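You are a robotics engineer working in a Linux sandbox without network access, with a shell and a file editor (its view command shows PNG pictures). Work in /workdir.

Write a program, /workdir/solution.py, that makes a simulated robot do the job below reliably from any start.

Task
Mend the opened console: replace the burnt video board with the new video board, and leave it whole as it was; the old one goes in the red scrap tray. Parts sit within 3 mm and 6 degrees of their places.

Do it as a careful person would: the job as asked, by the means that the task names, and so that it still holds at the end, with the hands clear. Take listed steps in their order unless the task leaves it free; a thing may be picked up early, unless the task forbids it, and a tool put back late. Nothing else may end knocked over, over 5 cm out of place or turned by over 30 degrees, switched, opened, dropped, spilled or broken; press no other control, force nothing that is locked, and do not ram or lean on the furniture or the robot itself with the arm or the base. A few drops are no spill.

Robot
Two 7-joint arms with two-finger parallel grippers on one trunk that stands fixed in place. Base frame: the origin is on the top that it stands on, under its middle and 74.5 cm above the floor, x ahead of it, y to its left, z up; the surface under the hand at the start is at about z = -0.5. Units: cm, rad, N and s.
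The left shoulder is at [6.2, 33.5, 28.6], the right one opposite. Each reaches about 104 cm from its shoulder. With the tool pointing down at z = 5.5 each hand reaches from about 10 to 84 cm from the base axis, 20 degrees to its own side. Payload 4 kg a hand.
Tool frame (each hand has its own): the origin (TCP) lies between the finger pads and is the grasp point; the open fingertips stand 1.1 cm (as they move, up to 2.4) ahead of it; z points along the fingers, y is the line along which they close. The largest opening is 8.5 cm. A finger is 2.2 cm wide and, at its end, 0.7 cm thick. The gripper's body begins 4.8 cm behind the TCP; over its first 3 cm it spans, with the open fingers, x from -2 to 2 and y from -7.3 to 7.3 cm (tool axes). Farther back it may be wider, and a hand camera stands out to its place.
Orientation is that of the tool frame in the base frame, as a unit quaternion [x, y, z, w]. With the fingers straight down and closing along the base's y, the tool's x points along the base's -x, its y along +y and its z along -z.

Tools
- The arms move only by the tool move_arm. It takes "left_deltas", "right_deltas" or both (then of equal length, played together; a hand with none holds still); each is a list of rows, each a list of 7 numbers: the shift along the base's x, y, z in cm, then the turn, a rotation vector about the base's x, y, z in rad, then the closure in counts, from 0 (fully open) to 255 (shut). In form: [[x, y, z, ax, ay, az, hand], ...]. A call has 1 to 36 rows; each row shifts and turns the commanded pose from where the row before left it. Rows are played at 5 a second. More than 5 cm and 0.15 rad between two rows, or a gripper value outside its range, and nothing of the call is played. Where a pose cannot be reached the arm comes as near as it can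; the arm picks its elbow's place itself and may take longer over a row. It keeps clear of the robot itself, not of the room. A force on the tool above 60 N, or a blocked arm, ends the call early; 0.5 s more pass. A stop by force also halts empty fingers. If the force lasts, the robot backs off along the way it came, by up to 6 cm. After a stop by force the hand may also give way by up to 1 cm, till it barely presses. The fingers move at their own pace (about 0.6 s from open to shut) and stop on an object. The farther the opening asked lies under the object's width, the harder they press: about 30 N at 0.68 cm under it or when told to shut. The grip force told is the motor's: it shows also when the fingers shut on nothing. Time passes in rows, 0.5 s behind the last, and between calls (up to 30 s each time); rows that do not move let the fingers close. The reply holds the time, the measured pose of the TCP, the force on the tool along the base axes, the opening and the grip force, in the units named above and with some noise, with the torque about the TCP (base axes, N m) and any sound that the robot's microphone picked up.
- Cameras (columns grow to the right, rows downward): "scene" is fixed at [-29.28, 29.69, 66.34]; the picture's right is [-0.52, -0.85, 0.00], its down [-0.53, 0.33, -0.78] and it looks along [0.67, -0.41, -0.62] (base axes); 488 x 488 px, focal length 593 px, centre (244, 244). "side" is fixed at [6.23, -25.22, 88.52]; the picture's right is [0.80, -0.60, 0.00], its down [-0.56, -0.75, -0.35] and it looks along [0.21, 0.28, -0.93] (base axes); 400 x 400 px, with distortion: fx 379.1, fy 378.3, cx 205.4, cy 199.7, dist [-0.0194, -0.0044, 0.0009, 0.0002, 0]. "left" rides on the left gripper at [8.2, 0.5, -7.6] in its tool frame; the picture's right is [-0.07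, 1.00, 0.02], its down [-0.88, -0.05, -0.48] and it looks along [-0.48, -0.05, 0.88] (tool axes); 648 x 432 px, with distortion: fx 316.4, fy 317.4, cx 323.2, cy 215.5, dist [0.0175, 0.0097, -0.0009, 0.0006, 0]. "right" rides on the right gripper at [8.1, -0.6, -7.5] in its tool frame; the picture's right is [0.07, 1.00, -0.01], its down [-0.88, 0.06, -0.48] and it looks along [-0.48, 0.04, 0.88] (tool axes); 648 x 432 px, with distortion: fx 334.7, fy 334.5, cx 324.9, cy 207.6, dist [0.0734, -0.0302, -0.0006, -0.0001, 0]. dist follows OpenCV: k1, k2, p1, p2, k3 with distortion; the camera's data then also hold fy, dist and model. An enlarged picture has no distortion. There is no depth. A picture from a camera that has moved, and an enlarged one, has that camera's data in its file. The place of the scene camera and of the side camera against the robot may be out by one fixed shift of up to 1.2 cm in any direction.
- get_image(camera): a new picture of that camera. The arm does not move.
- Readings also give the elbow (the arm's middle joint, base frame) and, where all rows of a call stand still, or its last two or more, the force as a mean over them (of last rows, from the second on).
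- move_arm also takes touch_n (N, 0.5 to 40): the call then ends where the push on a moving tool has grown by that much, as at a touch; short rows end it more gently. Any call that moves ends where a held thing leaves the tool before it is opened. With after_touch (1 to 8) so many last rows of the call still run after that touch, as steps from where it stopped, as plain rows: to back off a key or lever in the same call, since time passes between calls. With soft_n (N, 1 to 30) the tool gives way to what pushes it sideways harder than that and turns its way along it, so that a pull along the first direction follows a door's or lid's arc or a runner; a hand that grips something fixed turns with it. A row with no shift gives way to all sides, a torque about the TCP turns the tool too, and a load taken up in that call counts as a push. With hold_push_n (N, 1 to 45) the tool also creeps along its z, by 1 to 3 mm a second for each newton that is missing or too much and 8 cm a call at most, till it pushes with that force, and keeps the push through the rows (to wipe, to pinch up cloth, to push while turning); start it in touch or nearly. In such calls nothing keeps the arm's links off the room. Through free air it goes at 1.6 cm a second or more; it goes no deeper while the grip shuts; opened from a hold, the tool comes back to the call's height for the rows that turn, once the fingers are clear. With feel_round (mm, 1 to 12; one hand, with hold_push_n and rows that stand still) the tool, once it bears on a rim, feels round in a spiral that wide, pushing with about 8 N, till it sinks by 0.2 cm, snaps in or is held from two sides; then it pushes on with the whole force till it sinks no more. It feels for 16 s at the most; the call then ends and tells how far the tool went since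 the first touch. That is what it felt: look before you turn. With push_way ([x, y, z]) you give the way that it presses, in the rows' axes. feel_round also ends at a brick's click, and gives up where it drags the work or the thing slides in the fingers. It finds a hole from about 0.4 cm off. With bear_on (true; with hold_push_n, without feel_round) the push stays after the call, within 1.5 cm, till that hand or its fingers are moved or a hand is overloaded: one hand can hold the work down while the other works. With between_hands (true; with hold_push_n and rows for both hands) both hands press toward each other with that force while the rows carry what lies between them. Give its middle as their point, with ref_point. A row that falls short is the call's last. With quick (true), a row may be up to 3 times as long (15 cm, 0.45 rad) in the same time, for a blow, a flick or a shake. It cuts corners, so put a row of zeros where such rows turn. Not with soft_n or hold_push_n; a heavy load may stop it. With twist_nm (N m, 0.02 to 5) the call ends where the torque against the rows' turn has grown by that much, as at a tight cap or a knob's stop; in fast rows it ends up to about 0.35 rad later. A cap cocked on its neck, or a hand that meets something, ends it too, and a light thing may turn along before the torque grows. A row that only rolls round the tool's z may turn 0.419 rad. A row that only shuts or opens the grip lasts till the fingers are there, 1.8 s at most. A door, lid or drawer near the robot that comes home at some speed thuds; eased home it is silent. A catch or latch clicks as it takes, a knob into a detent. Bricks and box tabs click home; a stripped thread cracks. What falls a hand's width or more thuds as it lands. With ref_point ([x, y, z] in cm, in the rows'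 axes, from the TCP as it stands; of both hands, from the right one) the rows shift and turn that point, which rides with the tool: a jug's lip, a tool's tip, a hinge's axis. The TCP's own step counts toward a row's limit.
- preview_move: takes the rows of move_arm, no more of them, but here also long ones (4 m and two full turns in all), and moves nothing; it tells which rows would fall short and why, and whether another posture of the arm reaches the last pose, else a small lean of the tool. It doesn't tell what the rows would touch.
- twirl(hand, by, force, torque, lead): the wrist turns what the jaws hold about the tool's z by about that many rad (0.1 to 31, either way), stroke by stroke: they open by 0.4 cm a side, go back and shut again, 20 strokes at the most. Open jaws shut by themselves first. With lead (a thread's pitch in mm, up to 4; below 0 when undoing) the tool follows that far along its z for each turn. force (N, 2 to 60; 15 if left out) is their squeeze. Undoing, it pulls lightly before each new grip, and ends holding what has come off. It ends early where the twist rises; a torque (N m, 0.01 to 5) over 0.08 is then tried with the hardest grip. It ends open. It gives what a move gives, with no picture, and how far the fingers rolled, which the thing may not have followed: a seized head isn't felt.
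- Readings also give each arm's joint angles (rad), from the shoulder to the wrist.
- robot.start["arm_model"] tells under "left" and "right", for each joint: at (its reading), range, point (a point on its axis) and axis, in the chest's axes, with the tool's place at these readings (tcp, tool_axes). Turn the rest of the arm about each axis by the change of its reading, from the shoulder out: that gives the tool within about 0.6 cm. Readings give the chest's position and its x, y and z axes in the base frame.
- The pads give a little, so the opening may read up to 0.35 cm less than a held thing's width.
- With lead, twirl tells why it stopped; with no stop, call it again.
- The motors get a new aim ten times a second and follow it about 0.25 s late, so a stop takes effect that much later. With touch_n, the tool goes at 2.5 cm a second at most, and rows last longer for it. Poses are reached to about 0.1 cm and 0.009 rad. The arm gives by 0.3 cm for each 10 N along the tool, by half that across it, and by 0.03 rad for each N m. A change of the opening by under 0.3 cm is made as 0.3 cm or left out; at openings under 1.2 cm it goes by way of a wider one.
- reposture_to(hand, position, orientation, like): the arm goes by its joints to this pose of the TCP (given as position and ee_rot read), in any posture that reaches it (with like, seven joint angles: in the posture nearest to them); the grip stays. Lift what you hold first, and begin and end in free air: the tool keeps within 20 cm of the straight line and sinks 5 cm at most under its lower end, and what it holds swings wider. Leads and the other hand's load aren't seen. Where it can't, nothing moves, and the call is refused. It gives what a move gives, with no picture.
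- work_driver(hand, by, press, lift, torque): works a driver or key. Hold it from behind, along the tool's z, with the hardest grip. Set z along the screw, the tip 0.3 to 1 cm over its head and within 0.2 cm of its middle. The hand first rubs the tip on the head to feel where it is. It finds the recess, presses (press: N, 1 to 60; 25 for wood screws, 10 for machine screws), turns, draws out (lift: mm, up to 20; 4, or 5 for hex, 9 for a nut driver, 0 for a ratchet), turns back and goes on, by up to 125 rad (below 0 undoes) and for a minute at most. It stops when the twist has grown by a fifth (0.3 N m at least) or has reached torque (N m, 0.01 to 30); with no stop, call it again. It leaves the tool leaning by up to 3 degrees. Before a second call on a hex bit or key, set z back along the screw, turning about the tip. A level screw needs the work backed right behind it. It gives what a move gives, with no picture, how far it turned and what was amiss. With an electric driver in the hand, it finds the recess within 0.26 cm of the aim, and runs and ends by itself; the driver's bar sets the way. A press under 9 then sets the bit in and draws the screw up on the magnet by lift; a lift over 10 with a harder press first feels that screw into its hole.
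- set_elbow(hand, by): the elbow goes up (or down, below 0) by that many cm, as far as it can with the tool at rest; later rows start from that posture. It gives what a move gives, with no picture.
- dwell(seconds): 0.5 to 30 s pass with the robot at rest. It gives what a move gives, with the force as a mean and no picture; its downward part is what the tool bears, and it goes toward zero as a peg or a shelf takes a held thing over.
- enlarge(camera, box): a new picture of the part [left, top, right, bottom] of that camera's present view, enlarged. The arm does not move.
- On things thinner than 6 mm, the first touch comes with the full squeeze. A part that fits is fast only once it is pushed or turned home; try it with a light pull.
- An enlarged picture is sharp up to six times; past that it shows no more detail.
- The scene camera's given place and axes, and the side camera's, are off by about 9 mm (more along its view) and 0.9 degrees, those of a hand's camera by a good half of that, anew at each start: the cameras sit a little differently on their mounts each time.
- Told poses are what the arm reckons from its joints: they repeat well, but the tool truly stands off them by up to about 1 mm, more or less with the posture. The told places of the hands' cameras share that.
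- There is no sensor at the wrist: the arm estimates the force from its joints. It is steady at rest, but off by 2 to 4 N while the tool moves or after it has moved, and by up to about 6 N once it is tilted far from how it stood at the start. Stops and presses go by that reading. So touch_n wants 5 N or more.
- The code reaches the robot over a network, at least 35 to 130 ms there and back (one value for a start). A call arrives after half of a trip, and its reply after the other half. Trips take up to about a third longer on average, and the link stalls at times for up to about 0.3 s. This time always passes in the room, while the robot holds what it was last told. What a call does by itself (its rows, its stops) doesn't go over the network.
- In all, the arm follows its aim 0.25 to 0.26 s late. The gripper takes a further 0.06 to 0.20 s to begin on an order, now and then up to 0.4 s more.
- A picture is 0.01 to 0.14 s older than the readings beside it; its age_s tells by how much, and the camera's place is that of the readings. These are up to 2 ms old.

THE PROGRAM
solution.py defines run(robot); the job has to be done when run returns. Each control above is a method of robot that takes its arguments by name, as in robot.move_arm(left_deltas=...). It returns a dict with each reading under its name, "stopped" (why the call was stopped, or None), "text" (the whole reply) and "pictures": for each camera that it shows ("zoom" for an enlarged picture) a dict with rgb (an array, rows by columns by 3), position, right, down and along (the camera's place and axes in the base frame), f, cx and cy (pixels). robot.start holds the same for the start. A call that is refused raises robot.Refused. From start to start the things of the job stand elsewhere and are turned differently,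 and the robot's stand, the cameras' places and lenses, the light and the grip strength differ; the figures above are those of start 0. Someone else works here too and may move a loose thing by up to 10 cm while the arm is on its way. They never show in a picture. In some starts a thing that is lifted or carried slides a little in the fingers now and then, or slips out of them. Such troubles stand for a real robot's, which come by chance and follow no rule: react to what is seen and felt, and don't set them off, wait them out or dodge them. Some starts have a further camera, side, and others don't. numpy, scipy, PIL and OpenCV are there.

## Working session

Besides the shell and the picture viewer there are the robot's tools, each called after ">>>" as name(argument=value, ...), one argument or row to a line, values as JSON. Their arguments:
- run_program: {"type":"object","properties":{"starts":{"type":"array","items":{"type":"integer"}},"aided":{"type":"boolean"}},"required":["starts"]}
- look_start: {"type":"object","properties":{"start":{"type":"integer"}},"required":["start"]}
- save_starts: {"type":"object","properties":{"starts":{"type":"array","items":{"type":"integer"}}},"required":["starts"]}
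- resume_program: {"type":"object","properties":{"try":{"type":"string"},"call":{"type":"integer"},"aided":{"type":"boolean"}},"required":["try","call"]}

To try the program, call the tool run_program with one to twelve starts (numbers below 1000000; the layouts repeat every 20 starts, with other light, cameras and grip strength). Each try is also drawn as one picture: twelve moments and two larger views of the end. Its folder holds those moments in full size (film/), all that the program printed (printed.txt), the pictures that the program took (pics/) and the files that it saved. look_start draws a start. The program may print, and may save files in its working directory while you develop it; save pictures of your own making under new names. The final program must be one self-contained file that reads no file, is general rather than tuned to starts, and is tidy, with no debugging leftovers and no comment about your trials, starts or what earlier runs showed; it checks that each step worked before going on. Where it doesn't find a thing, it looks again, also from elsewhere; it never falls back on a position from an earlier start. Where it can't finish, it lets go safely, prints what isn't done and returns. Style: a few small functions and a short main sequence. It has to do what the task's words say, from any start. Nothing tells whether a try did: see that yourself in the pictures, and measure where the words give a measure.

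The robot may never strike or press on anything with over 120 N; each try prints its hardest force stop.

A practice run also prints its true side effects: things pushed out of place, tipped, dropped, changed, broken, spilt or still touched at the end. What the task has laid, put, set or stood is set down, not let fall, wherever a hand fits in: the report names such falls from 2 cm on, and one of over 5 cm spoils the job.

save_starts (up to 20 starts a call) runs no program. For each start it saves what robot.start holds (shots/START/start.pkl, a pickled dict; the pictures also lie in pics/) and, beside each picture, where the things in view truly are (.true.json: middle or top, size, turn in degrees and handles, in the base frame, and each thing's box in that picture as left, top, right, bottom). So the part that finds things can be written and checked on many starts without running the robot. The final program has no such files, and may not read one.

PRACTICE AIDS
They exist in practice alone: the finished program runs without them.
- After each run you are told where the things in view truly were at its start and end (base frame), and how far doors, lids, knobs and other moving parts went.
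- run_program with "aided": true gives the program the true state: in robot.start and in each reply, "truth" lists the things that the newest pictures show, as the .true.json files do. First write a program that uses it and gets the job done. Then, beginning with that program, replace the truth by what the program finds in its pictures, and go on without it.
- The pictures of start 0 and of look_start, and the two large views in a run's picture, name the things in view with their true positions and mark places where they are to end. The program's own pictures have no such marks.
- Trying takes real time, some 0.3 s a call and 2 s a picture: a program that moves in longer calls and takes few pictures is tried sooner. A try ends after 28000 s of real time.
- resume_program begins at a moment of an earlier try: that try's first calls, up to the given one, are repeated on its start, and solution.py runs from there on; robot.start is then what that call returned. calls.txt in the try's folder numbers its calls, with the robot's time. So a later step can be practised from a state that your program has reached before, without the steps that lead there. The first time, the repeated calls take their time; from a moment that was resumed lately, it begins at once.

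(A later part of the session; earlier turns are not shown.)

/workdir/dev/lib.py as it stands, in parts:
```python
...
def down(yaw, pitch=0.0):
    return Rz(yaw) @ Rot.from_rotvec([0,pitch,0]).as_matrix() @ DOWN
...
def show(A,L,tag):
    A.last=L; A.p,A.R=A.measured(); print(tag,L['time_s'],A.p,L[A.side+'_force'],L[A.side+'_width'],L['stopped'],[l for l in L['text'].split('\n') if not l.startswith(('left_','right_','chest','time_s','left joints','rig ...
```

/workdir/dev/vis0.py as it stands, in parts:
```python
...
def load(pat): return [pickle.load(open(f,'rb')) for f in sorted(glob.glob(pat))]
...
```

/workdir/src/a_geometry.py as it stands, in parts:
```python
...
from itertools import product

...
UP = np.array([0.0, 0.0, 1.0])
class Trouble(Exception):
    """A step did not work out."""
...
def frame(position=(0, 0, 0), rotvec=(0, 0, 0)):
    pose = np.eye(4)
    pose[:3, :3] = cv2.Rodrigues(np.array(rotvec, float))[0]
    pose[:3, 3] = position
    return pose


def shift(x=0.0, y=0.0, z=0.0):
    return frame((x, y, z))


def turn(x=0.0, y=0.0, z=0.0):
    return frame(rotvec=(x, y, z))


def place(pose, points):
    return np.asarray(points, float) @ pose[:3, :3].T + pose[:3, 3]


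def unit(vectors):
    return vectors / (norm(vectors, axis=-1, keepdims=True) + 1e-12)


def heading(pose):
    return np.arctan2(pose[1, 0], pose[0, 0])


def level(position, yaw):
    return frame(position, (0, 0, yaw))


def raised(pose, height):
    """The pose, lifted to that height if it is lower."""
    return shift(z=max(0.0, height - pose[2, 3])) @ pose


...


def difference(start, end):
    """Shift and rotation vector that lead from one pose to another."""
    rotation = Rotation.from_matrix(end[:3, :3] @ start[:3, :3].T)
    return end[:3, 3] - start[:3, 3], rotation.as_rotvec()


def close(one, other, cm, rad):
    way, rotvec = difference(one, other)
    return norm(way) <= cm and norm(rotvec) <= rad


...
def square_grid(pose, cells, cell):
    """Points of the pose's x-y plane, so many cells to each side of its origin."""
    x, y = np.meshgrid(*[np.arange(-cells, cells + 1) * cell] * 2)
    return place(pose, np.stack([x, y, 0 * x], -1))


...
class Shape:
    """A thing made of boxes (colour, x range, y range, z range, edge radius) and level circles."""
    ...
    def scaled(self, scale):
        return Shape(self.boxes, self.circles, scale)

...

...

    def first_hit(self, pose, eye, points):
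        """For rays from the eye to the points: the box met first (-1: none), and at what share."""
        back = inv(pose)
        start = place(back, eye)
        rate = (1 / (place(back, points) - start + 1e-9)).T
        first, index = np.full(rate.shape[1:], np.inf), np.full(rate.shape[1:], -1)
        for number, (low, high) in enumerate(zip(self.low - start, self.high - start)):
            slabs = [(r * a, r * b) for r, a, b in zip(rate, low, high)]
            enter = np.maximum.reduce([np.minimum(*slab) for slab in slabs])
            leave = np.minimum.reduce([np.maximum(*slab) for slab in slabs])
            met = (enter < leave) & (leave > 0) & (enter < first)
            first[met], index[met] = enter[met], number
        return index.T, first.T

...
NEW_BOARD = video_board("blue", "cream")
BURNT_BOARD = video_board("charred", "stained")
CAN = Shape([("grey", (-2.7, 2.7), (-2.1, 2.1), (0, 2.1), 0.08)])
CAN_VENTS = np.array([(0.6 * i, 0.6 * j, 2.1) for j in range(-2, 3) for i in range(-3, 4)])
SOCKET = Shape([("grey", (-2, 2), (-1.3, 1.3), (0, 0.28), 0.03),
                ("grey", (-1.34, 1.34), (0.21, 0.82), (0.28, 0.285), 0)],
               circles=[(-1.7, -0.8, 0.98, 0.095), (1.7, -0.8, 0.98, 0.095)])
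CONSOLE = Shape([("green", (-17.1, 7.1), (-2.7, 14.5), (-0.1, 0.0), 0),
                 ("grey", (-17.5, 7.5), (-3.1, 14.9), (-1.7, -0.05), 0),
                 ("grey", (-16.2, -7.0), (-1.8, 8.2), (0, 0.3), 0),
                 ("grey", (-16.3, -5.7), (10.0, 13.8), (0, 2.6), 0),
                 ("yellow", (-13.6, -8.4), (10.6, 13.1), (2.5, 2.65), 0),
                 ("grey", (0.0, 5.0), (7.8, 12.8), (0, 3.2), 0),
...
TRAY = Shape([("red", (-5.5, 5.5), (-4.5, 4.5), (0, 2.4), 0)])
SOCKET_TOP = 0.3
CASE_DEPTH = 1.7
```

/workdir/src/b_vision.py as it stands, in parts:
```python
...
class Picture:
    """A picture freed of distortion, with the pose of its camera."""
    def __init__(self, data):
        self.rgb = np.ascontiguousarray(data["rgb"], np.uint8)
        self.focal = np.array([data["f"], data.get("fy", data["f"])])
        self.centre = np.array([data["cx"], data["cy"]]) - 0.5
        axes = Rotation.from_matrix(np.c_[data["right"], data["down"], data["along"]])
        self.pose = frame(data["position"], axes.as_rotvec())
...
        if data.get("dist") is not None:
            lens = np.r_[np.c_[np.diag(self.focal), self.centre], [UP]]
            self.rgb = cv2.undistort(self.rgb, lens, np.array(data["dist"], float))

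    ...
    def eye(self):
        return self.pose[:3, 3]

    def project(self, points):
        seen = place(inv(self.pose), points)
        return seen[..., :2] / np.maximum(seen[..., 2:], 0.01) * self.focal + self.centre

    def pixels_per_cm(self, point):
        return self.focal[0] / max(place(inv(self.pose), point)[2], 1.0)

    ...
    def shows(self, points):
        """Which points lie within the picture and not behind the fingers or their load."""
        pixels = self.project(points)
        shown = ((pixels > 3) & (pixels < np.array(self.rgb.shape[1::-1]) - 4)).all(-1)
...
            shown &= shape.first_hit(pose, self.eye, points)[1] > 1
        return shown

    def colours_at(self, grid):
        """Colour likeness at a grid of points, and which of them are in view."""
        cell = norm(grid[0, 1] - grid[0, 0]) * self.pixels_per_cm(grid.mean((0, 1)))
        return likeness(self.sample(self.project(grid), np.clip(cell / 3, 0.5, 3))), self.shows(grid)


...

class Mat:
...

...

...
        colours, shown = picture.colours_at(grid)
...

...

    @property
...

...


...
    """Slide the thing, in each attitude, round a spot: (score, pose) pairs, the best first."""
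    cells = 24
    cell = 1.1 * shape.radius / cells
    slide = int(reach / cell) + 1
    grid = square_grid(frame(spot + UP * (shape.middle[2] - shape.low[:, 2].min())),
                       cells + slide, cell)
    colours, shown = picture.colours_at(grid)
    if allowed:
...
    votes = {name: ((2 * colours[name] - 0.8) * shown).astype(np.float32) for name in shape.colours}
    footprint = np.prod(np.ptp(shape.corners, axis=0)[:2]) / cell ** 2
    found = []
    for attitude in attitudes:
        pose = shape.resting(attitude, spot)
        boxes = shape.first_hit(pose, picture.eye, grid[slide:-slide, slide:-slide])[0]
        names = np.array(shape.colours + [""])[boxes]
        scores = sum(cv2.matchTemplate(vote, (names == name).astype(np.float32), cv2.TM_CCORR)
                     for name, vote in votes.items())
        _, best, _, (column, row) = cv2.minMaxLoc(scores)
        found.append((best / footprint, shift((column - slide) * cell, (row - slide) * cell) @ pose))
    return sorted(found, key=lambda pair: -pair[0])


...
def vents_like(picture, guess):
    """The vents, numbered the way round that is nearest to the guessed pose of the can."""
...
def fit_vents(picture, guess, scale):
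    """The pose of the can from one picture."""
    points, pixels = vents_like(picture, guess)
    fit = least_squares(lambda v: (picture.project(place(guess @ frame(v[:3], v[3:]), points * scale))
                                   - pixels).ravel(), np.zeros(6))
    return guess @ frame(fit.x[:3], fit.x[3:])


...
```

View /tmp/a.png

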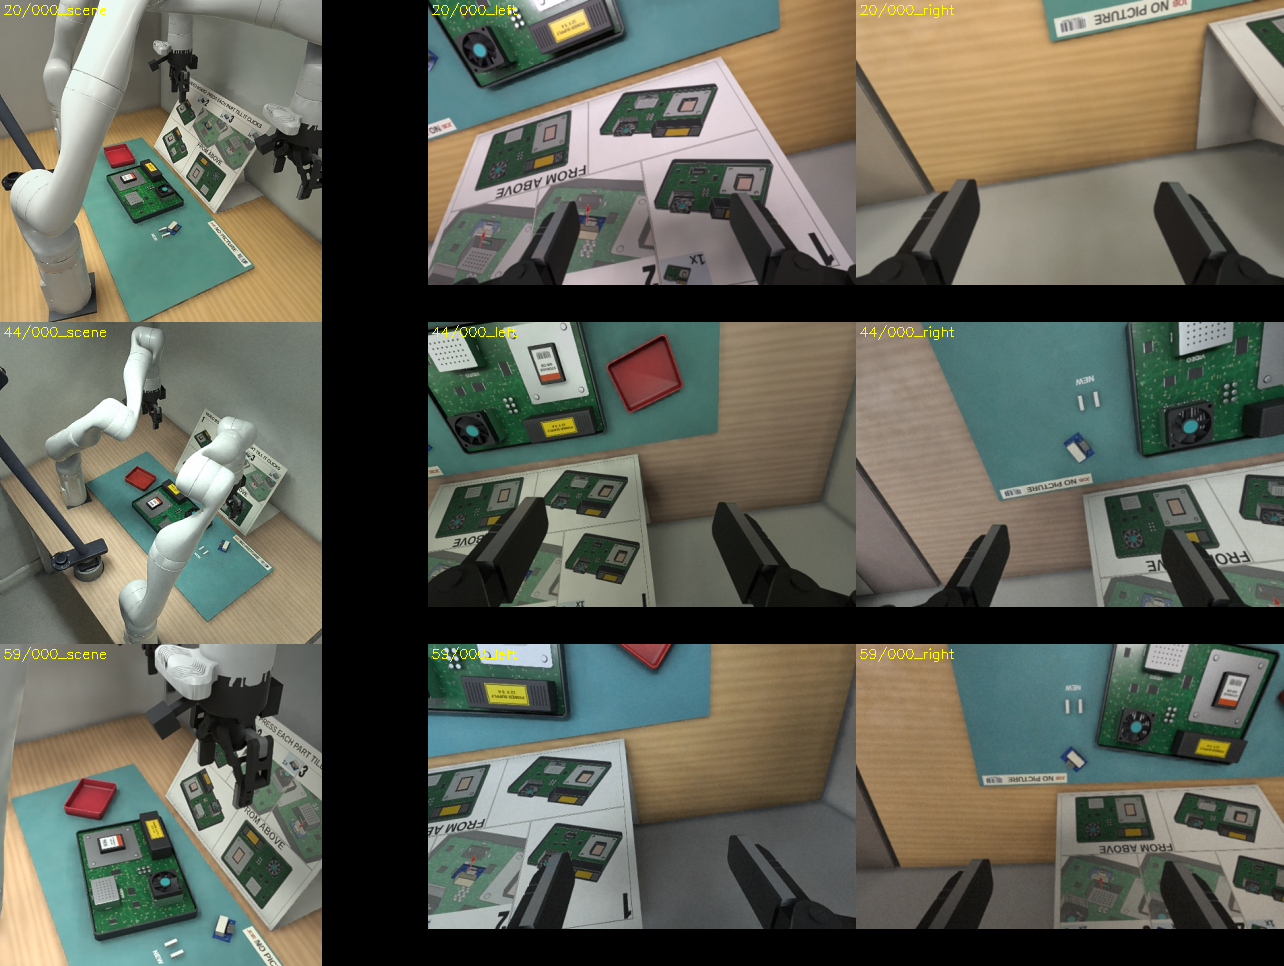

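```bash
cd /workdir && python - <<'E'
s=open('src/b_vision.py').read()
s=s.replace("        self.fingers = None\n","        self.screens = []\n")
s=s.replace('''        if self.fingers:
            shape, pose = self.fingers
            shown''','''        for shape, pose in self.screens:
            shown''').replace("not behind the hand's own fingers.","not behind the fingers or their load.")
old=s[s.index("def patches("):s.index("def match_colours")]
s=s.replace(old,'''class Mat:
    """The job mat as far as it has been seen. The things of the job lie on it."""

    def __init__(self, pictures):
        self.height = 0.0
        self.outline = np.zeros((0, 2))
        for picture in pictures:
            self.extend(picture)

    def extend(self, picture, cell=0.5):
        grid = square_grid(shift(40, 0, self.height), 130, cell)
        colours, shown = picture.colours_at(grid)
        mask = ((colours["mat"] > 0.5) & shown).astype(np.uint8)
        count, labels = cv2.connectedComponents(cv2.morphologyEx(mask, cv2.MORPH_OPEN, np.ones((5, 5))))
        for patch in (grid[labels == label, :2] for label in range(1, count)):
            joined = self.holds(patch).sum() * cell ** 2 > 20
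            if joined or (not picture.screens and len(patch) * cell ** 2 > 200):
                points = np.concatenate([self.outline, patch])
                self.outline = points[ConvexHull(points).vertices]

    def holds(self, points):
        if not len(self.outline):
            return np.zeros(points.shape[:-1], bool)
        sides = ConvexHull(self.outline).equations
        return (points[..., :2] @ sides[:, :2].T + sides[:, 2]).max(-1) < 0

    @property
    def middle(self):
        return np.r_[(self.outline.min(0) + self.outline.max(0)) / 2, self.height]

    def spots(self, spacing):
        grid = square_grid(frame(self.middle), int(45 / spacing), spacing)
        return grid[self.holds(grid)]


''')
s=s.replace("def match_colours(shape, picture, spot, reach, attitudes):","def match_colours(shape, picture, spot, reach, attitudes, allowed=None):")
s=s.replace('''    colours, shown = picture.colours_at(grid)
    votes''','''    colours, shown = picture.colours_at(grid)
    if allowed:
        shown &= allowed(grid)
    votes''')
open('src/b_vision.py','w').write(s)
s=open('src/a_geometry.py').read()
s=s.replace('''    def first_hit(''','''    def covers(self, pose, points, rim=0.0):
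        """Which of the boxes lie under or over each point, give or take a rim."""
        points = place(inv(pose), points)[..., None, :2]
        return np.maximum(self.low[:, :2] - points, points - self.high[:, :2]).max(-1) < rim

    def first_hit(''')
s=s.replace('''def raised(pose, height):
    """The pose, lifted to that height if it is lower."""
    return shift(z=max(0.0, height - pose[2, 3])) @ pose
''','''def raised(pose, height):
    """The pose, lifted to that height if it is lower."""
    return shift(z=max(0.0, height - pose[2, 3])) @ pose


def tilt(pose):
    return np.arccos(np.clip(pose[2, 2], -1, 1))
''')
open('src/a_geometry.py','w').write(s)
E
cat > src/c_things.py <<'E'
# ---------------------------------------------------------------- the things of the job

HEADINGS = [turn(z=angle) for angle in circle(36)]
TILTS = [turn(x, y) for x in (-0.6, -0.3, 0, 0.3, 0.6) for y in (-0.25, 0, 0.25)]
DOWN = turn(x=np.pi)


def fingertip(opening):
    """How far the fingertips stand ahead of the TCP."""
    return np.sqrt(5.75 ** 2 - (opening / 2 - 0.55) ** 2) - 3.3


class Thing:
    """A thing and the pose in which it was last seen."""

    def __init__(self, name, shape):
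        self.name, self.shape, self.pose = name, shape, None

    @property
    def middle(self):
        return place(self.pose, self.shape.middle)

    def spot(self, hand, ground, reach):
        """Find the thing by its colours, near a point of the ground."""
        picture = hand.zoom(ground, self.shape.radius + reach)
        score, pose = match_colours(self.shape, picture, ground, reach, HEADINGS)[0]
        if score < 0.4:
            raise Trouble(f"the {self.name} is not where it was expected")
        self.pose = pose


class Part(Thing):
    """A thing that sits in the console's seat, so high over the main board."""

    def __init__(self, name, shape, seat_height):
        super().__init__(name, shape)
        self.seat_height = seat_height

    def seat(self, console):
        return console @ shift(z=self.seat_height * self.shape.scale)

    def spot(self, hand, ground, reach):
        super().spot(hand, ground, reach)
        self.measure(hand)

    def guesses(self, picture):
        yield self.pose
        ground = np.r_[self.middle[:2], place(self.pose, self.shape.corners)[:, 2].min()]
        attitudes = [self.pose @ turn(z=yaw) @ lean for lean in TILTS for yaw in (-0.17, 0, 0.17)]
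        for _, pose in match_colours(self.shape, picture, ground, 1.5, attitudes)[:5]:
            yield pose
            yield frame(unit(picture.eye - pose[:3, 3])) @ pose

    def measure(self, hand):
        """Bring the pose up to date with a close look."""
        picture = hand.zoom(self.middle, self.shape.radius + 0.3)
        fits = []
        for guess in self.guesses(picture):
            fits.append(fit_edges(self.shape, picture, guess))
            if fits[-1][0] > 0.8:
                break
        share, pose = max(fits, key=lambda fit: fit[0])
        if share < 0.55:
            raise Trouble(f"the {self.name} is not where it was expected")
        self.pose = pose


class Board(Part):
    """A video board. It is held by the ends of its block."""
    length, grip_point, leeway = 3.2, (0, 0.65, 0.54), 1.0


class Can(Part):
    """The shield can. It is held by its ends and told by its vents."""
    length, grip_point, leeway = 5.4, (0, 0, 0.95), 1.4

    def spot(self, hand, ground, reach):
        guess = level(ground, heading(self.pose))
        self.pose = fit_vents(hand.zoom(ground + UP, reach + 2), guess, self.shape.scale)

    def measure(self, hand):
        self.pose = fit_vents(hand.zoom(self.middle, 3.5), self.pose, self.shape.scale)


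def grips(part):
    """The two poses of the tool on a part: camera on the side of the port, and opposite."""
    scale = part.shape.scale
    point = scale * np.array(part.grip_point) + UP * fingertip(scale * part.length)
    return [level(point, yaw) @ DOWN for yaw in (-np.pi / 2, np.pi / 2)]


E
cat > src/d_arms.py <<'E'
# ---------------------------------------------------------------- arms

UPPER_ARM, FOREARM, HAND_LENGTH = 42.08, 31.43, 30.95
HAND_BALLS = np.array([(0, 4.3, -6, 2.7), (0, -4.3, -6, 2.7), (0, 0, -9, 4.2), (0, 0, -14, 4.6),
                       (0, 0, -20, 4.6), (0, 0, -26, 5), (8.7, 0, -8.7, 2.6), (5.5, 2.5, -16.5, 3),
                       (5.5, -2.5, -16.5, 3), (-4.5, 0, -12, 2.5)])
STAND_BALLS = np.array([(0, 0, 6, 9)] + [(6, y, z, 7) for y in (-33, 33) for z in (4, 14, 24)])
STIFFNESS = 33.0  # N per cm along the tool
AMPLE_ROOM = 4.0
TOUCH = 6
SHUT = 255


def gap(balls, others):
    """The least distance between two sets of balls (x, y, z, radius)."""
    return (norm(balls[:, None, :3] - others[:, :3], axis=2) - balls[:, 3:] - others[:, 3]).min()


def choose(options, room):
    """The option that leaves the most room."""
    rooms = [room(option) for option in options]
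    if max(rooms, default=-np.inf) < -3:
        raise Trouble("there is no safe way to get there")
    return options[np.argmax(rooms)]


class Arm:
    """The geometry of one arm, always with its elbow up."""

    def __init__(self, start, side, mat):
        self.mat = mat
        self.mirror = 1 if side == "left" else -1
        model = start["arm_model"][side]
        self.shoulder = np.array(model["point"][0]) * (1, 1, 0) + start["chest position"]
        self.limits = np.array(model["range"])[:, 1]
        self.walls = None

    def bound_room(self):
        """Free room is a funnel over the mat, as steep as the leaflet, and up to the shoulder."""
        ring = np.c_[np.cos(circle(12)), np.sin(circle(12))]
        foot = np.r_[self.mat.outline, self.mat.outline - 8 * unit(self.mat.middle[:2])]
        top = np.r_[(foot[:, None] + 10 * ring).reshape(-1, 2), self.shoulder[:2] + 10 * ring]
        corners = [np.c_[layer, np.full(len(layer), z)] for layer, z in ((foot, -2), (top, 25), (top, 99))]
        self.walls = ConvexHull(np.concatenate(corners)).equations

    def bearing(self, point):
        return np.arctan2(point[1] - self.shoulder[1], point[0] - self.shoulder[0])

    def stretch(self, pose):
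        return norm(place(pose, -HAND_LENGTH * UP) - self.shoulder)

    def posture(self, pose):
        """The joint angles for a pose of the tool, and balls that cover the arm in it."""
        wrist, stretch = place(pose, -HAND_LENGTH * UP), self.stretch(pose)
        bend = np.arccos(np.clip((stretch ** 2 - UPPER_ARM ** 2 - FOREARM ** 2)
                                 / (2 * UPPER_ARM * FOREARM), -1, 1))
        pitch = (np.arccos((wrist - self.shoulder)[2] / stretch)
                 - np.arctan2(FOREARM * np.sin(bend), UPPER_ARM + FOREARM * np.cos(bend)))
        upper = level(self.shoulder, self.bearing(wrist)) @ turn(y=pitch)
        rest = inv(upper @ turn(y=bend)) @ pose @ turn(z=np.pi)
        way = 1 if rest[0, 2] >= 0 else -1
        angles = np.array([-self.bearing(wrist), pitch, 0, bend,
                           np.arctan2(way * rest[1, 2], way * rest[0, 2]), way * tilt(rest),
                           np.arctan2(way * rest[2, 1], -way * rest[2, 0])])
        angles[::2] *= self.mirror
        elbow = place(upper, UPPER_ARM * UP)
        links = np.r_[np.linspace(self.shoulder, elbow, 7)[3:-1], np.linspace(elbow, wrist, 6)]
        return angles, np.r_[np.c_[links, np.full(len(links), 5.0)],
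                             np.c_[place(pose, HAND_BALLS[:, :3]), HAND_BALLS[:, 3]]]

    def balls(self, poses):
        return np.concatenate([self.posture(pose)[1] for pose in poses])

    def room(self, poses):
        """How many cm the arm keeps from the walls, the stand and its limits in all these poses."""
        room = AMPLE_ROOM
        for pose in poses:
            angles, balls = self.posture(pose)
            room = min(room, 3 * (self.stretch(pose) - 27), 3 * (71.3 - self.stretch(pose)),
                       15 * (self.limits - abs(angles))[4:].min() - 5, gap(balls, STAND_BALLS) + 1,
                       -(balls[:, :3] @ self.walls[:, :3].T + self.walls[:, 3] + balls[:, 3:]).max())
        return room

    def roll(self, pose):
        return heading(turn(z=-self.bearing(pose[:3, 3])) @ pose)

    def over(self, position, roll):
        """The tool pointing down with the wrist so rolled. It leans only where reach demands."""
        for lean in sorted(np.linspace(-0.6, 0.6, 25), key=abs):
            pose = level(position, self.bearing(position)) @ turn(y=lean) @ turn(z=roll) @ DOWN
            if 28.4 < self.stretch(pose) < 70:
                break
        return pose

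    def route(self, start, end):
        """Poses along the straight way, with the wrist turning where there is most room."""
        way = end[:3, 3] - start[:3, 3]
        shares = np.linspace(0, 1, int(norm(way) / 10) + 2)
        first, last = np.clip([self.roll(start), self.roll(end)], -2.9, 2.9)
        return max(([self.over(start[:3, 3] + share * way, first + share ** delay * (last - first))
                     for share in shares] for delay in (1, 0.1, 10)), key=self.room)


class Hand(Arm):
    """One arm with its gripper and camera."""

    def __init__(self, robot, side, mat):
        super().__init__(robot.start, side, mat)
        self.robot, self.side = robot, side
        self.other = None
        self.closure = 0
        self.load, self.grip = None, None
        self.heard = ""
        self.note(robot.start)
        self.camera = Picture(robot.start["pictures"][side])
        self.camera.pose = inv(self.pose) @ self.camera.pose
        self.camera_error = np.eye(4)

    def note(self, reply):
        rotvec = Rotation.from_quat(reply[self.side + "_ee_rot"]).as_rotvec()
        self.pose = frame(reply[self.side + "_position"], rotvec)
        self.width = reply[self.side + "_width"]
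        self.push = reply[self.side + "_force"][2]
        self.heard += str(reply.get("heard") or "")
        if self.load:
            self.load.pose = self.pose @ inv(self.grip)

    def check_load(self):
        part = self.load
        if part and abs(self.width - part.length * part.shape.scale) > 0.5:
            self.load = None
            raise Trouble(f"the {part.name} is not between the fingers")

    def act(self, control, **arguments):
        """Run a control of the robot and tell whether it was stopped."""
        try:
            reply = control(**arguments)
        except self.robot.Refused as refusal:
            raise Trouble(f"a move was refused: {refusal}") from refusal
        for hand in (self, self.other):
            hand.note(reply)
        for hand in (self, self.other):
            hand.check_load()
        if reply["stopped"] and "touch_n" not in arguments:
            raise Trouble(f"a move was stopped: {reply['stopped']}")
        return bool(reply["stopped"])

    def move(self, target, step=3.0, rest=1, **options):
        """Go straight to a pose and tell whether a touch ended the move."""
        way, rotvec = difference(self.pose, target)
        count = min(int(max(norm(way) / step, norm(rotvec) / 0.1)) + 1, 36 - rest)
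        rows = [[*(np.r_[way, rotvec] / count).tolist(), self.closure]] * count
        rows += [[0] * 6 + [self.closure]] * rest
        return self.act(self.robot.move_arm, **{self.side + "_deltas": rows}, **options)

    def move_exactly(self, target):
        for _ in range(4):
            self.move(target, step=1.0)
            if close(self.pose, target, 0.035, 0.008):
                break

    def lift(self, height, **options):
        return self.move(shift(z=height) @ self.pose, **options)

    def open(self, width=8.5):
        closure = float(SHUT * (1 - min(width, 8.5) / 8.5))
        if closure != self.closure:
            self.closure = closure
            self.move(self.pose, rest=3)

    def travel(self, target, height=None, crowded=False):
        """Go up to a height, over to the target and down; the other hand steps aside first."""
        height = max(self.mat.height + 11 if height is None else height, self.pose[2, 3], target[2, 3])
        route = self.route(raised(self.pose, height), raised(target, height))
        if not crowded:
            self.other.step_aside(self.balls([self.pose, *route, target]))
        if not close(self.pose, route[0], 0.2, 0.05):
            self.move(route[0], rest=0)
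        for pose in route[1:]:
            self.act(self.robot.reposture_to, hand=self.side, position=pose[:3, 3].tolist(),
                     orientation=Rotation.from_matrix(pose[:3, :3]).as_quat().tolist(),
                     like=self.posture(pose)[0].tolist())
        self.move(target)

    def step_aside(self, swept):
        if self.load or gap(self.balls([self.pose]), swept) > 3:
            return
        places = [self.over(spot + height * UP, roll) for spot in self.mat.spots(7)
                  for height in (14, 24) for roll in (-2.2, -1.1, 0, 1.1, 2.2)]
        self.travel(choose(places, lambda pose: (
            min(self.room([pose]), gap(self.balls([pose]), swept) / 2 - 3) - self.effort(pose))),
            crowded=True)

    def effort(self, pose):
        return 0.01 * norm(pose[:3, 3] - self.pose[:3, 3]) + 0.2 * abs(self.roll(pose) - self.roll(self.pose))

    def viewpoint(self, point, distance, yaw, pitch=0.0):
        """The pose from which the camera looks straight at a point."""
        aim = place(self.camera.pose, distance * UP)
        return level(point, yaw) @ turn(y=-pitch) @ DOWN @ frame(-aim)

    def look_at(self, point, distance):
        views = [self.viewpoint(point, distance, yaw, pitch) for pitch in (0, 0.25, -0.25) for yaw in circle(16)]
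        self.travel(choose(views, lambda pose: self.room([pose]) - self.effort(pose) - 4 * tilt(pose @ DOWN)))
        if not self.load:
            self.open()

    def picture(self, data):
        """A picture of this hand's camera, knowing what the fingers and their load hide."""
        picture = Picture(data)
        picture.pose = picture.pose @ self.camera_error
        half = self.width / 2
        fingers = Shape([("grey", (-1.2, 1.2), sides, (-4, fingertip(self.width) + 0.1), 0)
                         for sides in ((half - 0.05, half + 1), (-half - 1, 0.05 - half))]
                        + [("grey", (-2, 2), (-7.3, 7.3), (-9, -2), 0)])
        picture.screens = [(fingers, self.pose)]
        return picture

    def look(self):
        return self.picture(self.robot.get_image(camera=self.side)["pictures"][self.side])

    def zoom(self, point, radius):
        """An enlarged picture of what lies within a radius of a point."""
        point = place(inv(self.pose), point)
        size = np.array(self.camera.rgb.shape[1::-1])
        half = size * np.clip(radius * self.camera.pixels_per_cm(point) / size[1], 1 / 12, 1 / 2)
        middle = np.clip(self.camera.project(point), half, size - half)
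        box = np.r_[middle - half, middle + half].astype(int).tolist()
        return self.picture(self.robot.enlarge(camera=self.side, box=box)["pictures"]["zoom"])

    def grasp(self, part):
        self.open(0)
        self.load, self.grip = part, inv(part.pose) @ self.pose
        self.check_load()

    def look_at_load(self):
        """See how the load really sits in the fingers."""
        self.load.measure(self)
        self.grip = inv(self.load.pose) @ self.pose

    def release(self):
        part, self.load = self.load, None
        self.open(self.width + part.leeway)
        self.move(self.pose @ shift(z=-3), step=1.0)


E
cat > src/e_job.py <<'E'
# ---------------------------------------------------------------- the bench

class Bench:
    """The two hands and what is known of the things."""

    def __init__(self, robot):
        self.robot = robot
        pictures = robot.start["pictures"]
        self.fixed_cameras = [name for name in ("scene", "side") if name in pictures]
        self.mat = Mat([Picture(pictures[name]) for name in self.fixed_cameras])
        self.hands = left, right = Hand(robot, "left", self.mat), Hand(robot, "right", self.mat)
        left.other, right.other = right, left
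        for hand in self.hands:
            self.mat.extend(hand.picture(pictures[hand.side]))
        self.console = Thing("console", CONSOLE)
        self.tray = Thing("scrap tray", TRAY)
        self.socket = Part("socket", SOCKET, 0)
        self.burnt = Board("burnt board", BURNT_BOARD, SOCKET_TOP)
        self.new = Board("new board", NEW_BOARD, SOCKET_TOP)
        self.can = Can("shield can", CAN, 0)
        self.seated = [self.socket, self.burnt, self.can]

    def learn_mat(self, picture):
        self.mat.extend(picture)
        if not len(self.mat.outline):
            raise Trouble("the job mat is not in view")
        for hand in self.hands:
            hand.bound_room()
        return picture

    def ground(self, point):
        """The point of the mat or of the main board under a point."""
        console = self.console
        inside = console.pose is not None and console.shape.covers(console.pose, point).any()
        return np.r_[point[:2], console.pose[2, 3] if inside else self.mat.height]

    def handy(self, point):
        """The hand that reaches a point more easily."""
        return min(self.hands, key=lambda hand: norm(point - hand.shoulder))

    def settle_console(self, part):
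        """Take the console's pose from a part that sits in it."""
        position = part.pose[:3, 3] - part.seat(np.eye(4))[:3, 3]
        self.console.pose = level(position, heading(part.pose))
        for other in self.seated:
            other.pose = other.seat(self.console.pose)


# ---------------------------------------------------------------- looking for things

def overviews(bench):
    """Pictures of the mat: from where the cameras are, then from all over it."""
    for camera in bench.fixed_cameras:
        yield bench.learn_mat(Picture(bench.robot.get_image(camera=camera)["pictures"][camera]))
    for hand in bench.hands:
        yield bench.learn_mat(hand.look())
    seen = []
    while unseen := [spot for spot in bench.mat.spots(6) if all(norm(spot - old) > 14 for old in seen)]:
        seen.append(min(unseen, key=lambda spot: norm(spot - bench.mat.middle)))
        hand = bench.handy(seen[-1])
        with suppress(Trouble):
            hand.look_at(seen[-1], 32)
        yield bench.learn_mat(hand.look())


def leads(bench, thing):
    """Points where a thing may be: where it was last, then where its colours show."""
    tried = [bench.tray.middle] if thing is bench.new else []

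    def allowed(points):
        free = bench.mat.holds(points)
        if thing is not bench.console:
            free &= ~bench.console.shape.covers(bench.console.pose, points).any(-1)
        for point in tried:
            free &= norm(points - point, axis=-1) > 4
        return free

    if thing.pose is not None:
        yield thing.middle
    for picture in overviews(bench):
        score, pose = match_colours(thing.shape, picture, bench.mat.middle, 42, HEADINGS[::2], allowed)[0]
        if score > 0.3:
            yield place(pose, thing.shape.middle)
            if isinstance(thing, Part):
                tried.append(place(pose, thing.shape.middle))


def find(bench, thing):
    for point in leads(bench, thing):
        last_seen = thing.pose
        ground = bench.ground(point) if isinstance(thing, Part) else np.r_[point[:2], bench.mat.height]
        hand = bench.handy(point)
        try:
            hand.look_at(ground, 16 + 1.2 * thing.shape.radius)
            thing.spot(hand, ground, 5)
            return hand
        except Trouble:
            thing.pose = last_seen
    raise Trouble(f"the {thing.name} is nowhere to be seen")


def calibrate(bench, hand):
    """Look at the can from several sides to learn its size and how the camera really sits."""
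    top = place(bench.console.pose, CAN_VENTS.mean(0))
    tours = [[hand.viewpoint(top, distance, yaw + way * swing, pitch) for distance, swing, pitch
              in ((27, 0, 0.1), (16, 0, 0.4), (13, 0.5, -0.1), (15, 1.5, 0))]
             for yaw in circle(16) for way in (-1, 1)]
    guess, views = bench.console.pose, []
    for pose in choose(tours, lambda tour: hand.room(tour) - hand.effort(tour[0])):
        hand.travel(frame(guess[:3, 3] - bench.console.pose[:3, 3]) @ pose, bench.mat.height + 8)
        picture = hand.zoom(place(guess, CAN_VENTS.mean(0)), 3 if views else 5)
        views.append((picture, *vents_like(picture, guess)))
        seen = fit_vents(picture, guess, 1.0)
        sight = seen[:3, 3] - picture.eye
        guess = level(seen[:3, 3] + sight * (guess[2, 3] - seen[2, 3]) / sight[2], heading(seen))
    hand.camera_error, bench.can.pose, scale = fit_camera(views, guess)
    bench.settle_console(bench.can)
    return scale


def survey(bench):
    hand = find(bench, bench.console)
    bench.learn_mat(hand.look())
    scale = np.mean([calibrate(bench, hand), calibrate(bench, hand.other)])
    for thing in (bench.console, bench.new, *bench.seated):
        thing.shape = thing.shape.scaled(scale)
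    bench.mat.height = bench.console.pose[2, 3] - CASE_DEPTH * scale


def find_seat(bench):
    """Find the console anew, and in it the uppermost part."""
    height = bench.console.pose[2, 3]
    hand = find(bench, bench.console)
    part = bench.seated[-1]
    part.pose = part.seat(raised(bench.console.pose, height))
    hand.look_at(part.pose[:3, 3], 17)
    part.measure(hand)
    bench.settle_console(part)


def free_place(bench, hand):
    """A pose on the bare mat, near the seat, with room for a part and the fingers."""
    front = bench.console.pose @ shift(0, -7, bench.mat.height - bench.console.pose[2, 3])
    hand.look_at(front[:3, 3], 26)
    grid = square_grid(front, 100, 0.25)
    colours, shown = bench.learn_mat(hand.look()).colours_at(grid)
    bare = cv2.medianBlur(((colours["mat"] > 0.3) & shown).astype(np.uint8), 3)
    free = cv2.erode(bare, np.ones((25, 39)), borderValue=0) > 0
    places = [level(spot, heading(front)) for spot in grid[::3, ::3][free[::3, ::3]]]
    return choose(places, lambda pose: (max(hand.room([pose @ grip]) for grip in grips(bench.can))
                                        - 0.1 * norm(pose[:3, 3] - front[:3, 3])))


# ---------------------------------------------------------------- handling parts

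def hold_console_down(bench, hand):
    """Press shut fingers on bare main board beside the seat, leaning away from the other hand."""
    spot = bench.console.pose @ frame(bench.console.shape.scale * np.array([5.5, 3.2, 0]))
    puller = hand.other.balls([hand.other.pose, shift(z=2) @ hand.other.pose])
    poses = [spot @ shift(z=1.4) @ turn(z=way) @ turn(y=lean) @ turn(z=roll) @ DOWN @ shift(z=-fingertip(0))
             for lean in (0.5, 0.6, 0.7) for way in (0, 0.3, 0.6, 0.9) for roll in circle(16)]
    pose = choose(poses, lambda pose: min(hand.room([pose]) + 1, gap(hand.balls([pose]), puller) + 2))
    hand.open(0)
    hand.travel(frame(-6 * pose[:3, 2] * (2, 2, 1)) @ pose, crowded=True)
    hand.move(pose @ shift(z=-2), step=2.0, rest=0)
    hand.move(pose, step=1.0)
    if not hand.lift(-1.8, step=0.15, touch_n=TOUCH):
        raise Trouble("the fingers did not meet the console")
    hand.move(hand.pose, rest=8, hold_push_n=30, push_way=[0, 0, -1], bear_on=True)


def let_console_go(hand):
    hand.lift(2.0, step=0.5, rest=0)
    hand.move(frame(-6 * hand.pose[:3, 2] * (2, 2, 1)) @ hand.pose)


def take_hold(hand, part, grip):
    hand.travel(part.pose @ shift(z=3.5) @ grip)
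    hand.open(part.length * part.shape.scale + part.leeway)
    part.measure(hand)
    hand.move_exactly(part.pose @ shift(z=1.6) @ grip)
    hand.move(part.pose @ grip, step=0.3, touch_n=TOUCH)
    if not close(hand.pose, part.pose @ grip, 0.4, 0.1):
        raise Trouble(f"the fingers met something beside the {part.name}")
    hand.grasp(part)


def pull_out(bench, hand):
    """Pull the held part off its seat while the other hand holds the console down."""
    part, slack = hand.load, hand.push
    bench.settle_console(part)
    try:
        hold_console_down(bench, hand.other)
        hand.lift(1.6, step=0.1, rest=2)
    finally:
        let_console_go(hand.other)
    if hand.push < slack - 8:
        hand.lift(-1.6, step=0.2)
        raise Trouble(f"the {part.name} does not come off")
    bench.seated.remove(part)


def pick_up(bench, part, hands, goal=None):
    """Take a part with the hand and grip that suit it both here and at its goal."""
    if part not in bench.seated:
        find(bench, part)
    poses = [part.pose, part.pose @ shift(z=3.5)] + ([] if goal is None else [goal])
    options = [(hand, grip, 0.5 * rank) for hand in hands for rank, grip in enumerate(grips(part))]
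    hand, grip, _ = choose(options, lambda option: (
        option[0].room([pose @ option[1] for pose in poses]) - option[2]
        - 0.01 * norm(option[0].pose[:3, 3] - part.middle)))
    take_hold(hand, part, grip)
    if part in bench.seated:
        pull_out(bench, hand)
    else:
        hand.lift(1.6, step=0.4)
    hand.look_at_load()
    return hand


def carry(bench, hand, target):
    """Take the load to a pose of the tool, just high enough to clear what is on the way."""
    console, part = bench.console, hand.load
    way = np.linspace(hand.pose[:3, 3], target[:3, 3], 30)
    tops = console.shape.high[console.shape.covers(console.pose, way, 3.2).any(0), 2]
    hang = place(inv(hand.grip), part.shape.corners)[:, 2].max()
    height = console.pose[2, 3] + tops.max(initial=1.2) + 0.8 + hang
    hand.travel(raised(target, height), height)


def set_down(bench, hand):
    """Lower the load until it stands, and let go."""
    part, slack = hand.load, hand.push
    hand.look_at_load()

    def clearance():
        return place(part.pose, part.shape.corners)[:, 2].min() - bench.mat.height

    if not hand.lift(-clearance() - 0.6, step=0.2, touch_n=TOUCH) or clearance() > 1.1:
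        hand.lift(1.5)
        raise Trouble(f"the {part.name} did not come to stand")
    hand.lift((hand.push - slack) / STIFFNESS)
    hand.release()


def line_up(bench, hand):
    """Bring the load right over its seat."""
    part, below = hand.load, bench.seated[-1]
    carry(bench, hand, part.seat(bench.console.pose) @ hand.grip @ shift(x=-2.3))
    below.measure(hand)
    bench.settle_console(below)
    seat = part.seat(bench.console.pose)
    for height in (part.pose[2, 3] - seat[2, 3], 0.95, 0.95, 0.95):
        hand.look_at_load()
        if close(part.pose, shift(z=height) @ seat, 0.07, 0.02):
            break
        hand.move_exactly(shift(z=height) @ seat @ hand.grip)
    return seat


def press_home(hand, depth):
    """Push down, harder and harder, until it clicks; then ease off."""
    slack, start = hand.push, hand.pose[2, 3]
    hand.heard = ""
    hand.lift(-depth - 0.3, step=0.1, touch_n=TOUCH)
    if start - hand.pose[2, 3] > depth - 0.45:
        for _ in range(8):
            if "click" in hand.heard or hand.push - slack > 40 or start - hand.pose[2, 3] > depth + 0.5:
                break
            hand.lift(-0.2, step=0.1)
    hand.lift((hand.push - slack) / STIFFNESS)
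    return "click" in hand.heard


# ---------------------------------------------------------------- the steps

def puller(bench):
    """The hand on the tray's side of the console pulls; the other has room to hold it down."""
    return min(bench.hands, key=lambda hand: place(inv(bench.console.pose), hand.shoulder)[0])


def take_off_can(bench):
    goal = free_place(bench, puller(bench))
    hand = pick_up(bench, bench.can, [puller(bench)], goal)
    carry(bench, hand, goal @ hand.grip)
    set_down(bench, hand)


def scrap_burnt_board(bench):
    tray, board = bench.tray, bench.burnt
    find(bench, tray)
    hand = pick_up(bench, board, [puller(bench)])
    poses = [hand.over(tray.middle + 2 * UP, roll) for roll in circle(24)]
    carry(bench, hand, choose(poses, lambda pose: hand.room([pose]) - hand.effort(pose)))
    set_down(bench, hand)
    find(bench, tray)
    board.measure(hand)
    if not tray.shape.covers(tray.pose, board.middle, -1.5).all():
        raise Trouble("the burnt board is not in the tray")


def fit(bench, part):
    hand = pick_up(bench, part, bench.hands, part.seat(bench.console.pose))
    for _ in range(3):
        seat = line_up(bench, hand)
        if press_home(hand, part.pose[2, 3] - seat[2, 3]):
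            break
        hand.lift(1.0, step=0.3)
    else:
        raise Trouble(f"the {part.name} does not click into its seat")
    bench.seated.append(part)
    hand.release()
    part.measure(hand)
    if not close(part.pose, seat, 0.25, 0.08):
        raise Trouble(f"the {part.name} does not sit right")


def empty_hands(bench):
    """Put down or let go whatever is held, and lift the hands clear."""
    for hand in bench.hands:
        if hand.load in bench.seated:
            hand.release()
        elif hand.load:
            carry(bench, hand, free_place(bench, hand) @ hand.grip)
            set_down(bench, hand)
        hand.move(raised(hand.pose, bench.mat.height + 16))


def attempt(bench, step):
    """Run a step; after trouble, start it afresh a few times."""
    for number in range(5):
        try:
            if number:
                empty_hands(bench)
                if step is not survey:
                    find_seat(bench)
            step(bench)
            return True
        except Trouble as trouble:
            print(f"Trouble: {trouble}.")
    return False


def run(robot):
    bench = Bench(robot)
    steps = [("find the console", survey),
             ("take the shield can off", take_off_can),
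             ("put the burnt board in the scrap tray", scrap_burnt_board),
             ("fit the new board", lambda bench: fit(bench, bench.new)),
             ("put the shield can back", lambda bench: fit(bench, bench.can))]
    while steps and attempt(bench, steps[0][1]):
        steps.pop(0)
    with suppress(Trouble):
        empty_hands(bench)
    print("Not done: " + "; ".join(name for name, _ in steps) if steps else "The console is mended.")
E
sed -i 's/^from itertools import product/from contextlib import suppress\nfrom itertools import product/' src/a_geometry.py
cat > dev/debug.py <<'E'


# ======== development log
import pickle as _pk, time as _tm, sys as _sys
np.set_printoptions(suppress=True, linewidth=170, precision=2)
_S = dict(n=0, t=0, truth={}, pic=None, k=0, depth=0)
_LOG = open('log.txt', 'w')
def _log(*a): print('%3d %5.1f' % (_S['n'], _S['t']), ' ' * _S['depth'], *a, file=_LOG, flush=True)
def _ps(p): return 'None' if p is None else '[%.2f %.2f %.2f] y%.1f t%.1f' % (*p[:3, 3], np.degrees(heading(p)), np.degrees(tilt(p)))
class _Robot:
    def __init__(s, r): s._r = r; s.start = r.start; s.Refused = r.Refused
    def __getattr__(s, name):
        def f(**kw):
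            _S['n'] += 1
            try: d = getattr(s._r, name)(**kw)
            except s.Refused as e: _log(name, 'REFUSED', e, kw); raise
            _S['t'] = d.get('time_s', _S['t'])
            for t in d.get('truth') or []:
                if 'centre' in t: _S['truth'][t['name']] = t
            if name in ('move_arm', 'reposture_to'):
                side = kw.get('hand') or ('left' if 'left_deltas' in kw else 'right')
                extra = [l for l in d['text'].split('\n') if l and not l.startswith(('left_', 'right_', 'chest', 'time_s', 'left joints', 'right joints', 'stopped'))]
                q = np.array(d[side + '_joint angles'])
                _log(name[:4], side[0], np.sum(kw[side + '_deltas'], 0)[:3] if name == 'move_arm' else 'dq %.2f' % abs(q - kw['like']).max(), '->', d[side + '_position'], 'F', d[side + '_force'], 'w', d[side + '_width'], 'q357', q[[2, 4, 6]], (d['stopped'] or '')[:150], *extra)
            return d
        return f
_NAMES = {'shield can': 'steel shield can', 'new board': 'new video board', 'burnt board': 'burnt video board', 'scrap tray': 'red scrap tray', 'console': 'opened console'}
def _wrap_look(cls, m):
    g = cls.__dict__[m]
    def f(self, hand, *a, **k):
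        before = self.pose; err = None; _S['shares'] = []; n0 = len(_S.setdefault('pics', []))
        try: return g(self, hand, *a, **k)
        except Trouble as e: err = e; raise
        finally:
            t = _S['truth'].get(_NAMES.get(self.name))
            _log(m.upper(), self.name, _ps(before), '=>', err or _ps(self.pose), np.array(_S['shares']), *(['TRUE d', self.middle - t['centre'], 'y', t['yaw'], 't', t.get('tilt')] if t and self.pose is not None else []))
            if _S['pics'][n0:]:
                p = _S['pics'][n0]
                _pk.dump(dict(name=self.name, scale=self.shape.scale, before=before, after=self.pose, args=[x for x in a if not isinstance(x, Thing)], err=str(err), truth=t, pose=p.pose, focal=p.focal, centre=p.centre,
                              jpg=cv2.imencode('.jpg', p.rgb[..., ::-1], [cv2.IMWRITE_JPEG_QUALITY, 97, cv2.IMWRITE_JPEG_SAMPLING_FACTOR, cv2.IMWRITE_JPEG_SAMPLING_FACTOR_444])[1], screens=[(s.boxes, s.scale, q) for s, q in p.screens], held=hand.load is self, hand=hand.pose), open('%03d_%s_%s.pkl' % (p.n, m, self.name.split()[0]), 'wb'))
    setattr(cls, m, f)
for _c in (Thing, Part, Board, Can):
    for _m in ('spot', 'measure'):
        if _m in _c.__dict__ and (_c, _m) != (Part, 'spot'): _wrap_look(_c, _m)
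def _pic(self, *a, _g=Hand.picture, **k):
    p = _g(self, *a, **k); p.n = _S['n']; _S.setdefault('pics', []).append(p); return p
Hand.picture = _pic
def fit_edges(*a, _g=fit_edges, **k):
    r = _g(*a, **k); _S.setdefault('shares', []).append(r[0]); return r
def match_colours(*a, _g=match_colours, **k):
    r = _g(*a, **k); _log('match', a[0].colours[0], 'reach', a[3], '%.2f' % r[0][0], _ps(r[0][1])); return r
def fit_camera(*a, _g=fit_camera):
    r = _g(*a); _log('CAMERA', r[0][:3, 3], _ps(r[1]), '%.4f' % r[2], _S['truth'].get('steel shield can')); return r
def _trace(name):
    g = globals()[name]
    def f(*a, **k):
        _log('>', name, *[x.name if isinstance(x, Thing) else x.side for x in a if isinstance(x, (Thing, Hand))]); _S['depth'] += 1
        try: return g(*a, **k)
        except Trouble as e: _log('TROUBLE in', name, e); raise
        finally: _S['depth'] -= 1
    globals()[name] = f
for _n in 'find calibrate find_seat free_place hold_console_down take_hold pull_out pick_up carry set_down line_up press_home take_off_can scrap_burnt_board fit empty_hands turn_upright'.split():
    if _n in globals(): _trace(_n)
def choose(options, room, _g=choose):
    t = _tm.process_time()
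    try: r = _g(options, room)
    except Trouble: _log('choose FAILED', _sys._getframe(1).f_code.co_name, len(options), max([room(o) for o in options], default=None)); raise
    _log('choose', _sys._getframe(1).f_code.co_name, len(options), 'room %.1f' % room(r), '%.1fs' % (_tm.process_time() - t)); return r
def run(robot, _g=run):
    t = _tm.time(); _g(_Robot(robot)); print('calls', _S['n'], 'real %.0f s' % (_tm.time() - t), 'cpu %.0f' % _tm.process_time())
E
cat > dev/build.sh <<'E'
cd /workdir; cat src/[a-z]_*.py > solution.py; [ "$1" = clean ] || cat dev/debug.py $@ >> solution.py; python -m py_compile solution.py; python -m pyflakes solution.py 2>/dev/null | head; wc -l src/*.py | tail -1
E
sed -i 's/("grey", (-2.4, 2.4), (-1.8, 1.8), (0, 1.5), 0)/("grey", (-2.4, 2.4), (-1.8, 1.8), (0, 1.65), 0)/' src/a_geometry.py; sh dev/build.sh; tail -c 200 src/a_geometry.py src/b_vision.py | cat -A | tail -20
```

```text
 1132 total
==> src/a_geometry.py <==$
5.0), (7.8, 12.8), (0, 3.2), 0),$
                 ("grey", (-2.4, 2.4), (-1.8, 1.8), (0, 1.65), 0)])$
TRAY = Shape([("red", (-5.5, 5.5), (-4.5, 4.5), (0, 2.4), 0)])$
SOCKET_TOP = 0.3$
CASE_DEPTH = 1.7$
$
$
$
==> src/b_vision.py <==$
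])$
    if np.std(fit.fun) > 0.3 or norm(fit.x[:3]) > 2:$
        raise Trouble("the views of the shield can disagree")$
    return frame(fit.x[:3], fit.x[3:6]), level(fit.x[6:9], fit.x[9]), fit.x[10]$
$
$
```

>>> run_program(
  starts=[0],
  aided=true,
)

```text
start 0: the program ran to its end; ended at 254 s after 196 calls; force stops 0; side effects: vp case tipped; vp case was pushed out of place; vp new is still touched; picture: runs/012_start0/film.png
truly, at the start (base frame, cm): new video board middle [34.1, -19.4, 0.9], turned 41.0 degrees; steel shield can middle [24.6, -7.9, 2.8], turned -75.0 degrees; red scrap tray top [23.5, 19.2, 0.7], turned -81.0 degrees; video board leaflet middle [52.1, 6.6, 12.7], turned -77.0 degrees; opened console middle [28.7, -1.9, 2.5], turned -75.0 degrees; teal job board middle [26.6, -5.2, 0.2], turned -77.0 degrees; red scrap tray middle [23.5, 19.2, 1.5], turned 99.0 degrees
truly, at the end (base frame, cm): new video board middle [12.8, -8.9, 13.4], turned -89.0 degrees; steel shield can middle [17.5, -9.5, 1.2], turned -76.0 degrees; burnt video board middle [22.7, 19.3, 1.3], turned -54.0 degrees; red scrap tray top [23.5, 19.2, 0.7], turned -81.0 degrees; opened console middle [16.2, -4.6, 8.9], turned -89.0 degrees; teal job board middle [26.6, -5.2, 0.2], turned -77.0 degrees; red scrap tray middle [23.5, 19.2, 1.5], turned 99.0 degrees; video board leaflet middle [52.1, 6.6, 12.7], turned -77.0 degrees
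Trouble: the socket is not where it was expected.
Trouble: there is no safe way to get there.
Trouble: there is no safe way to get there.
Trouble: there is no safe way to get there.
Trouble: there is no safe way to get there.
Not done: fit the new board; put the shield can back
calls 196 real 347 s cpu 6
```

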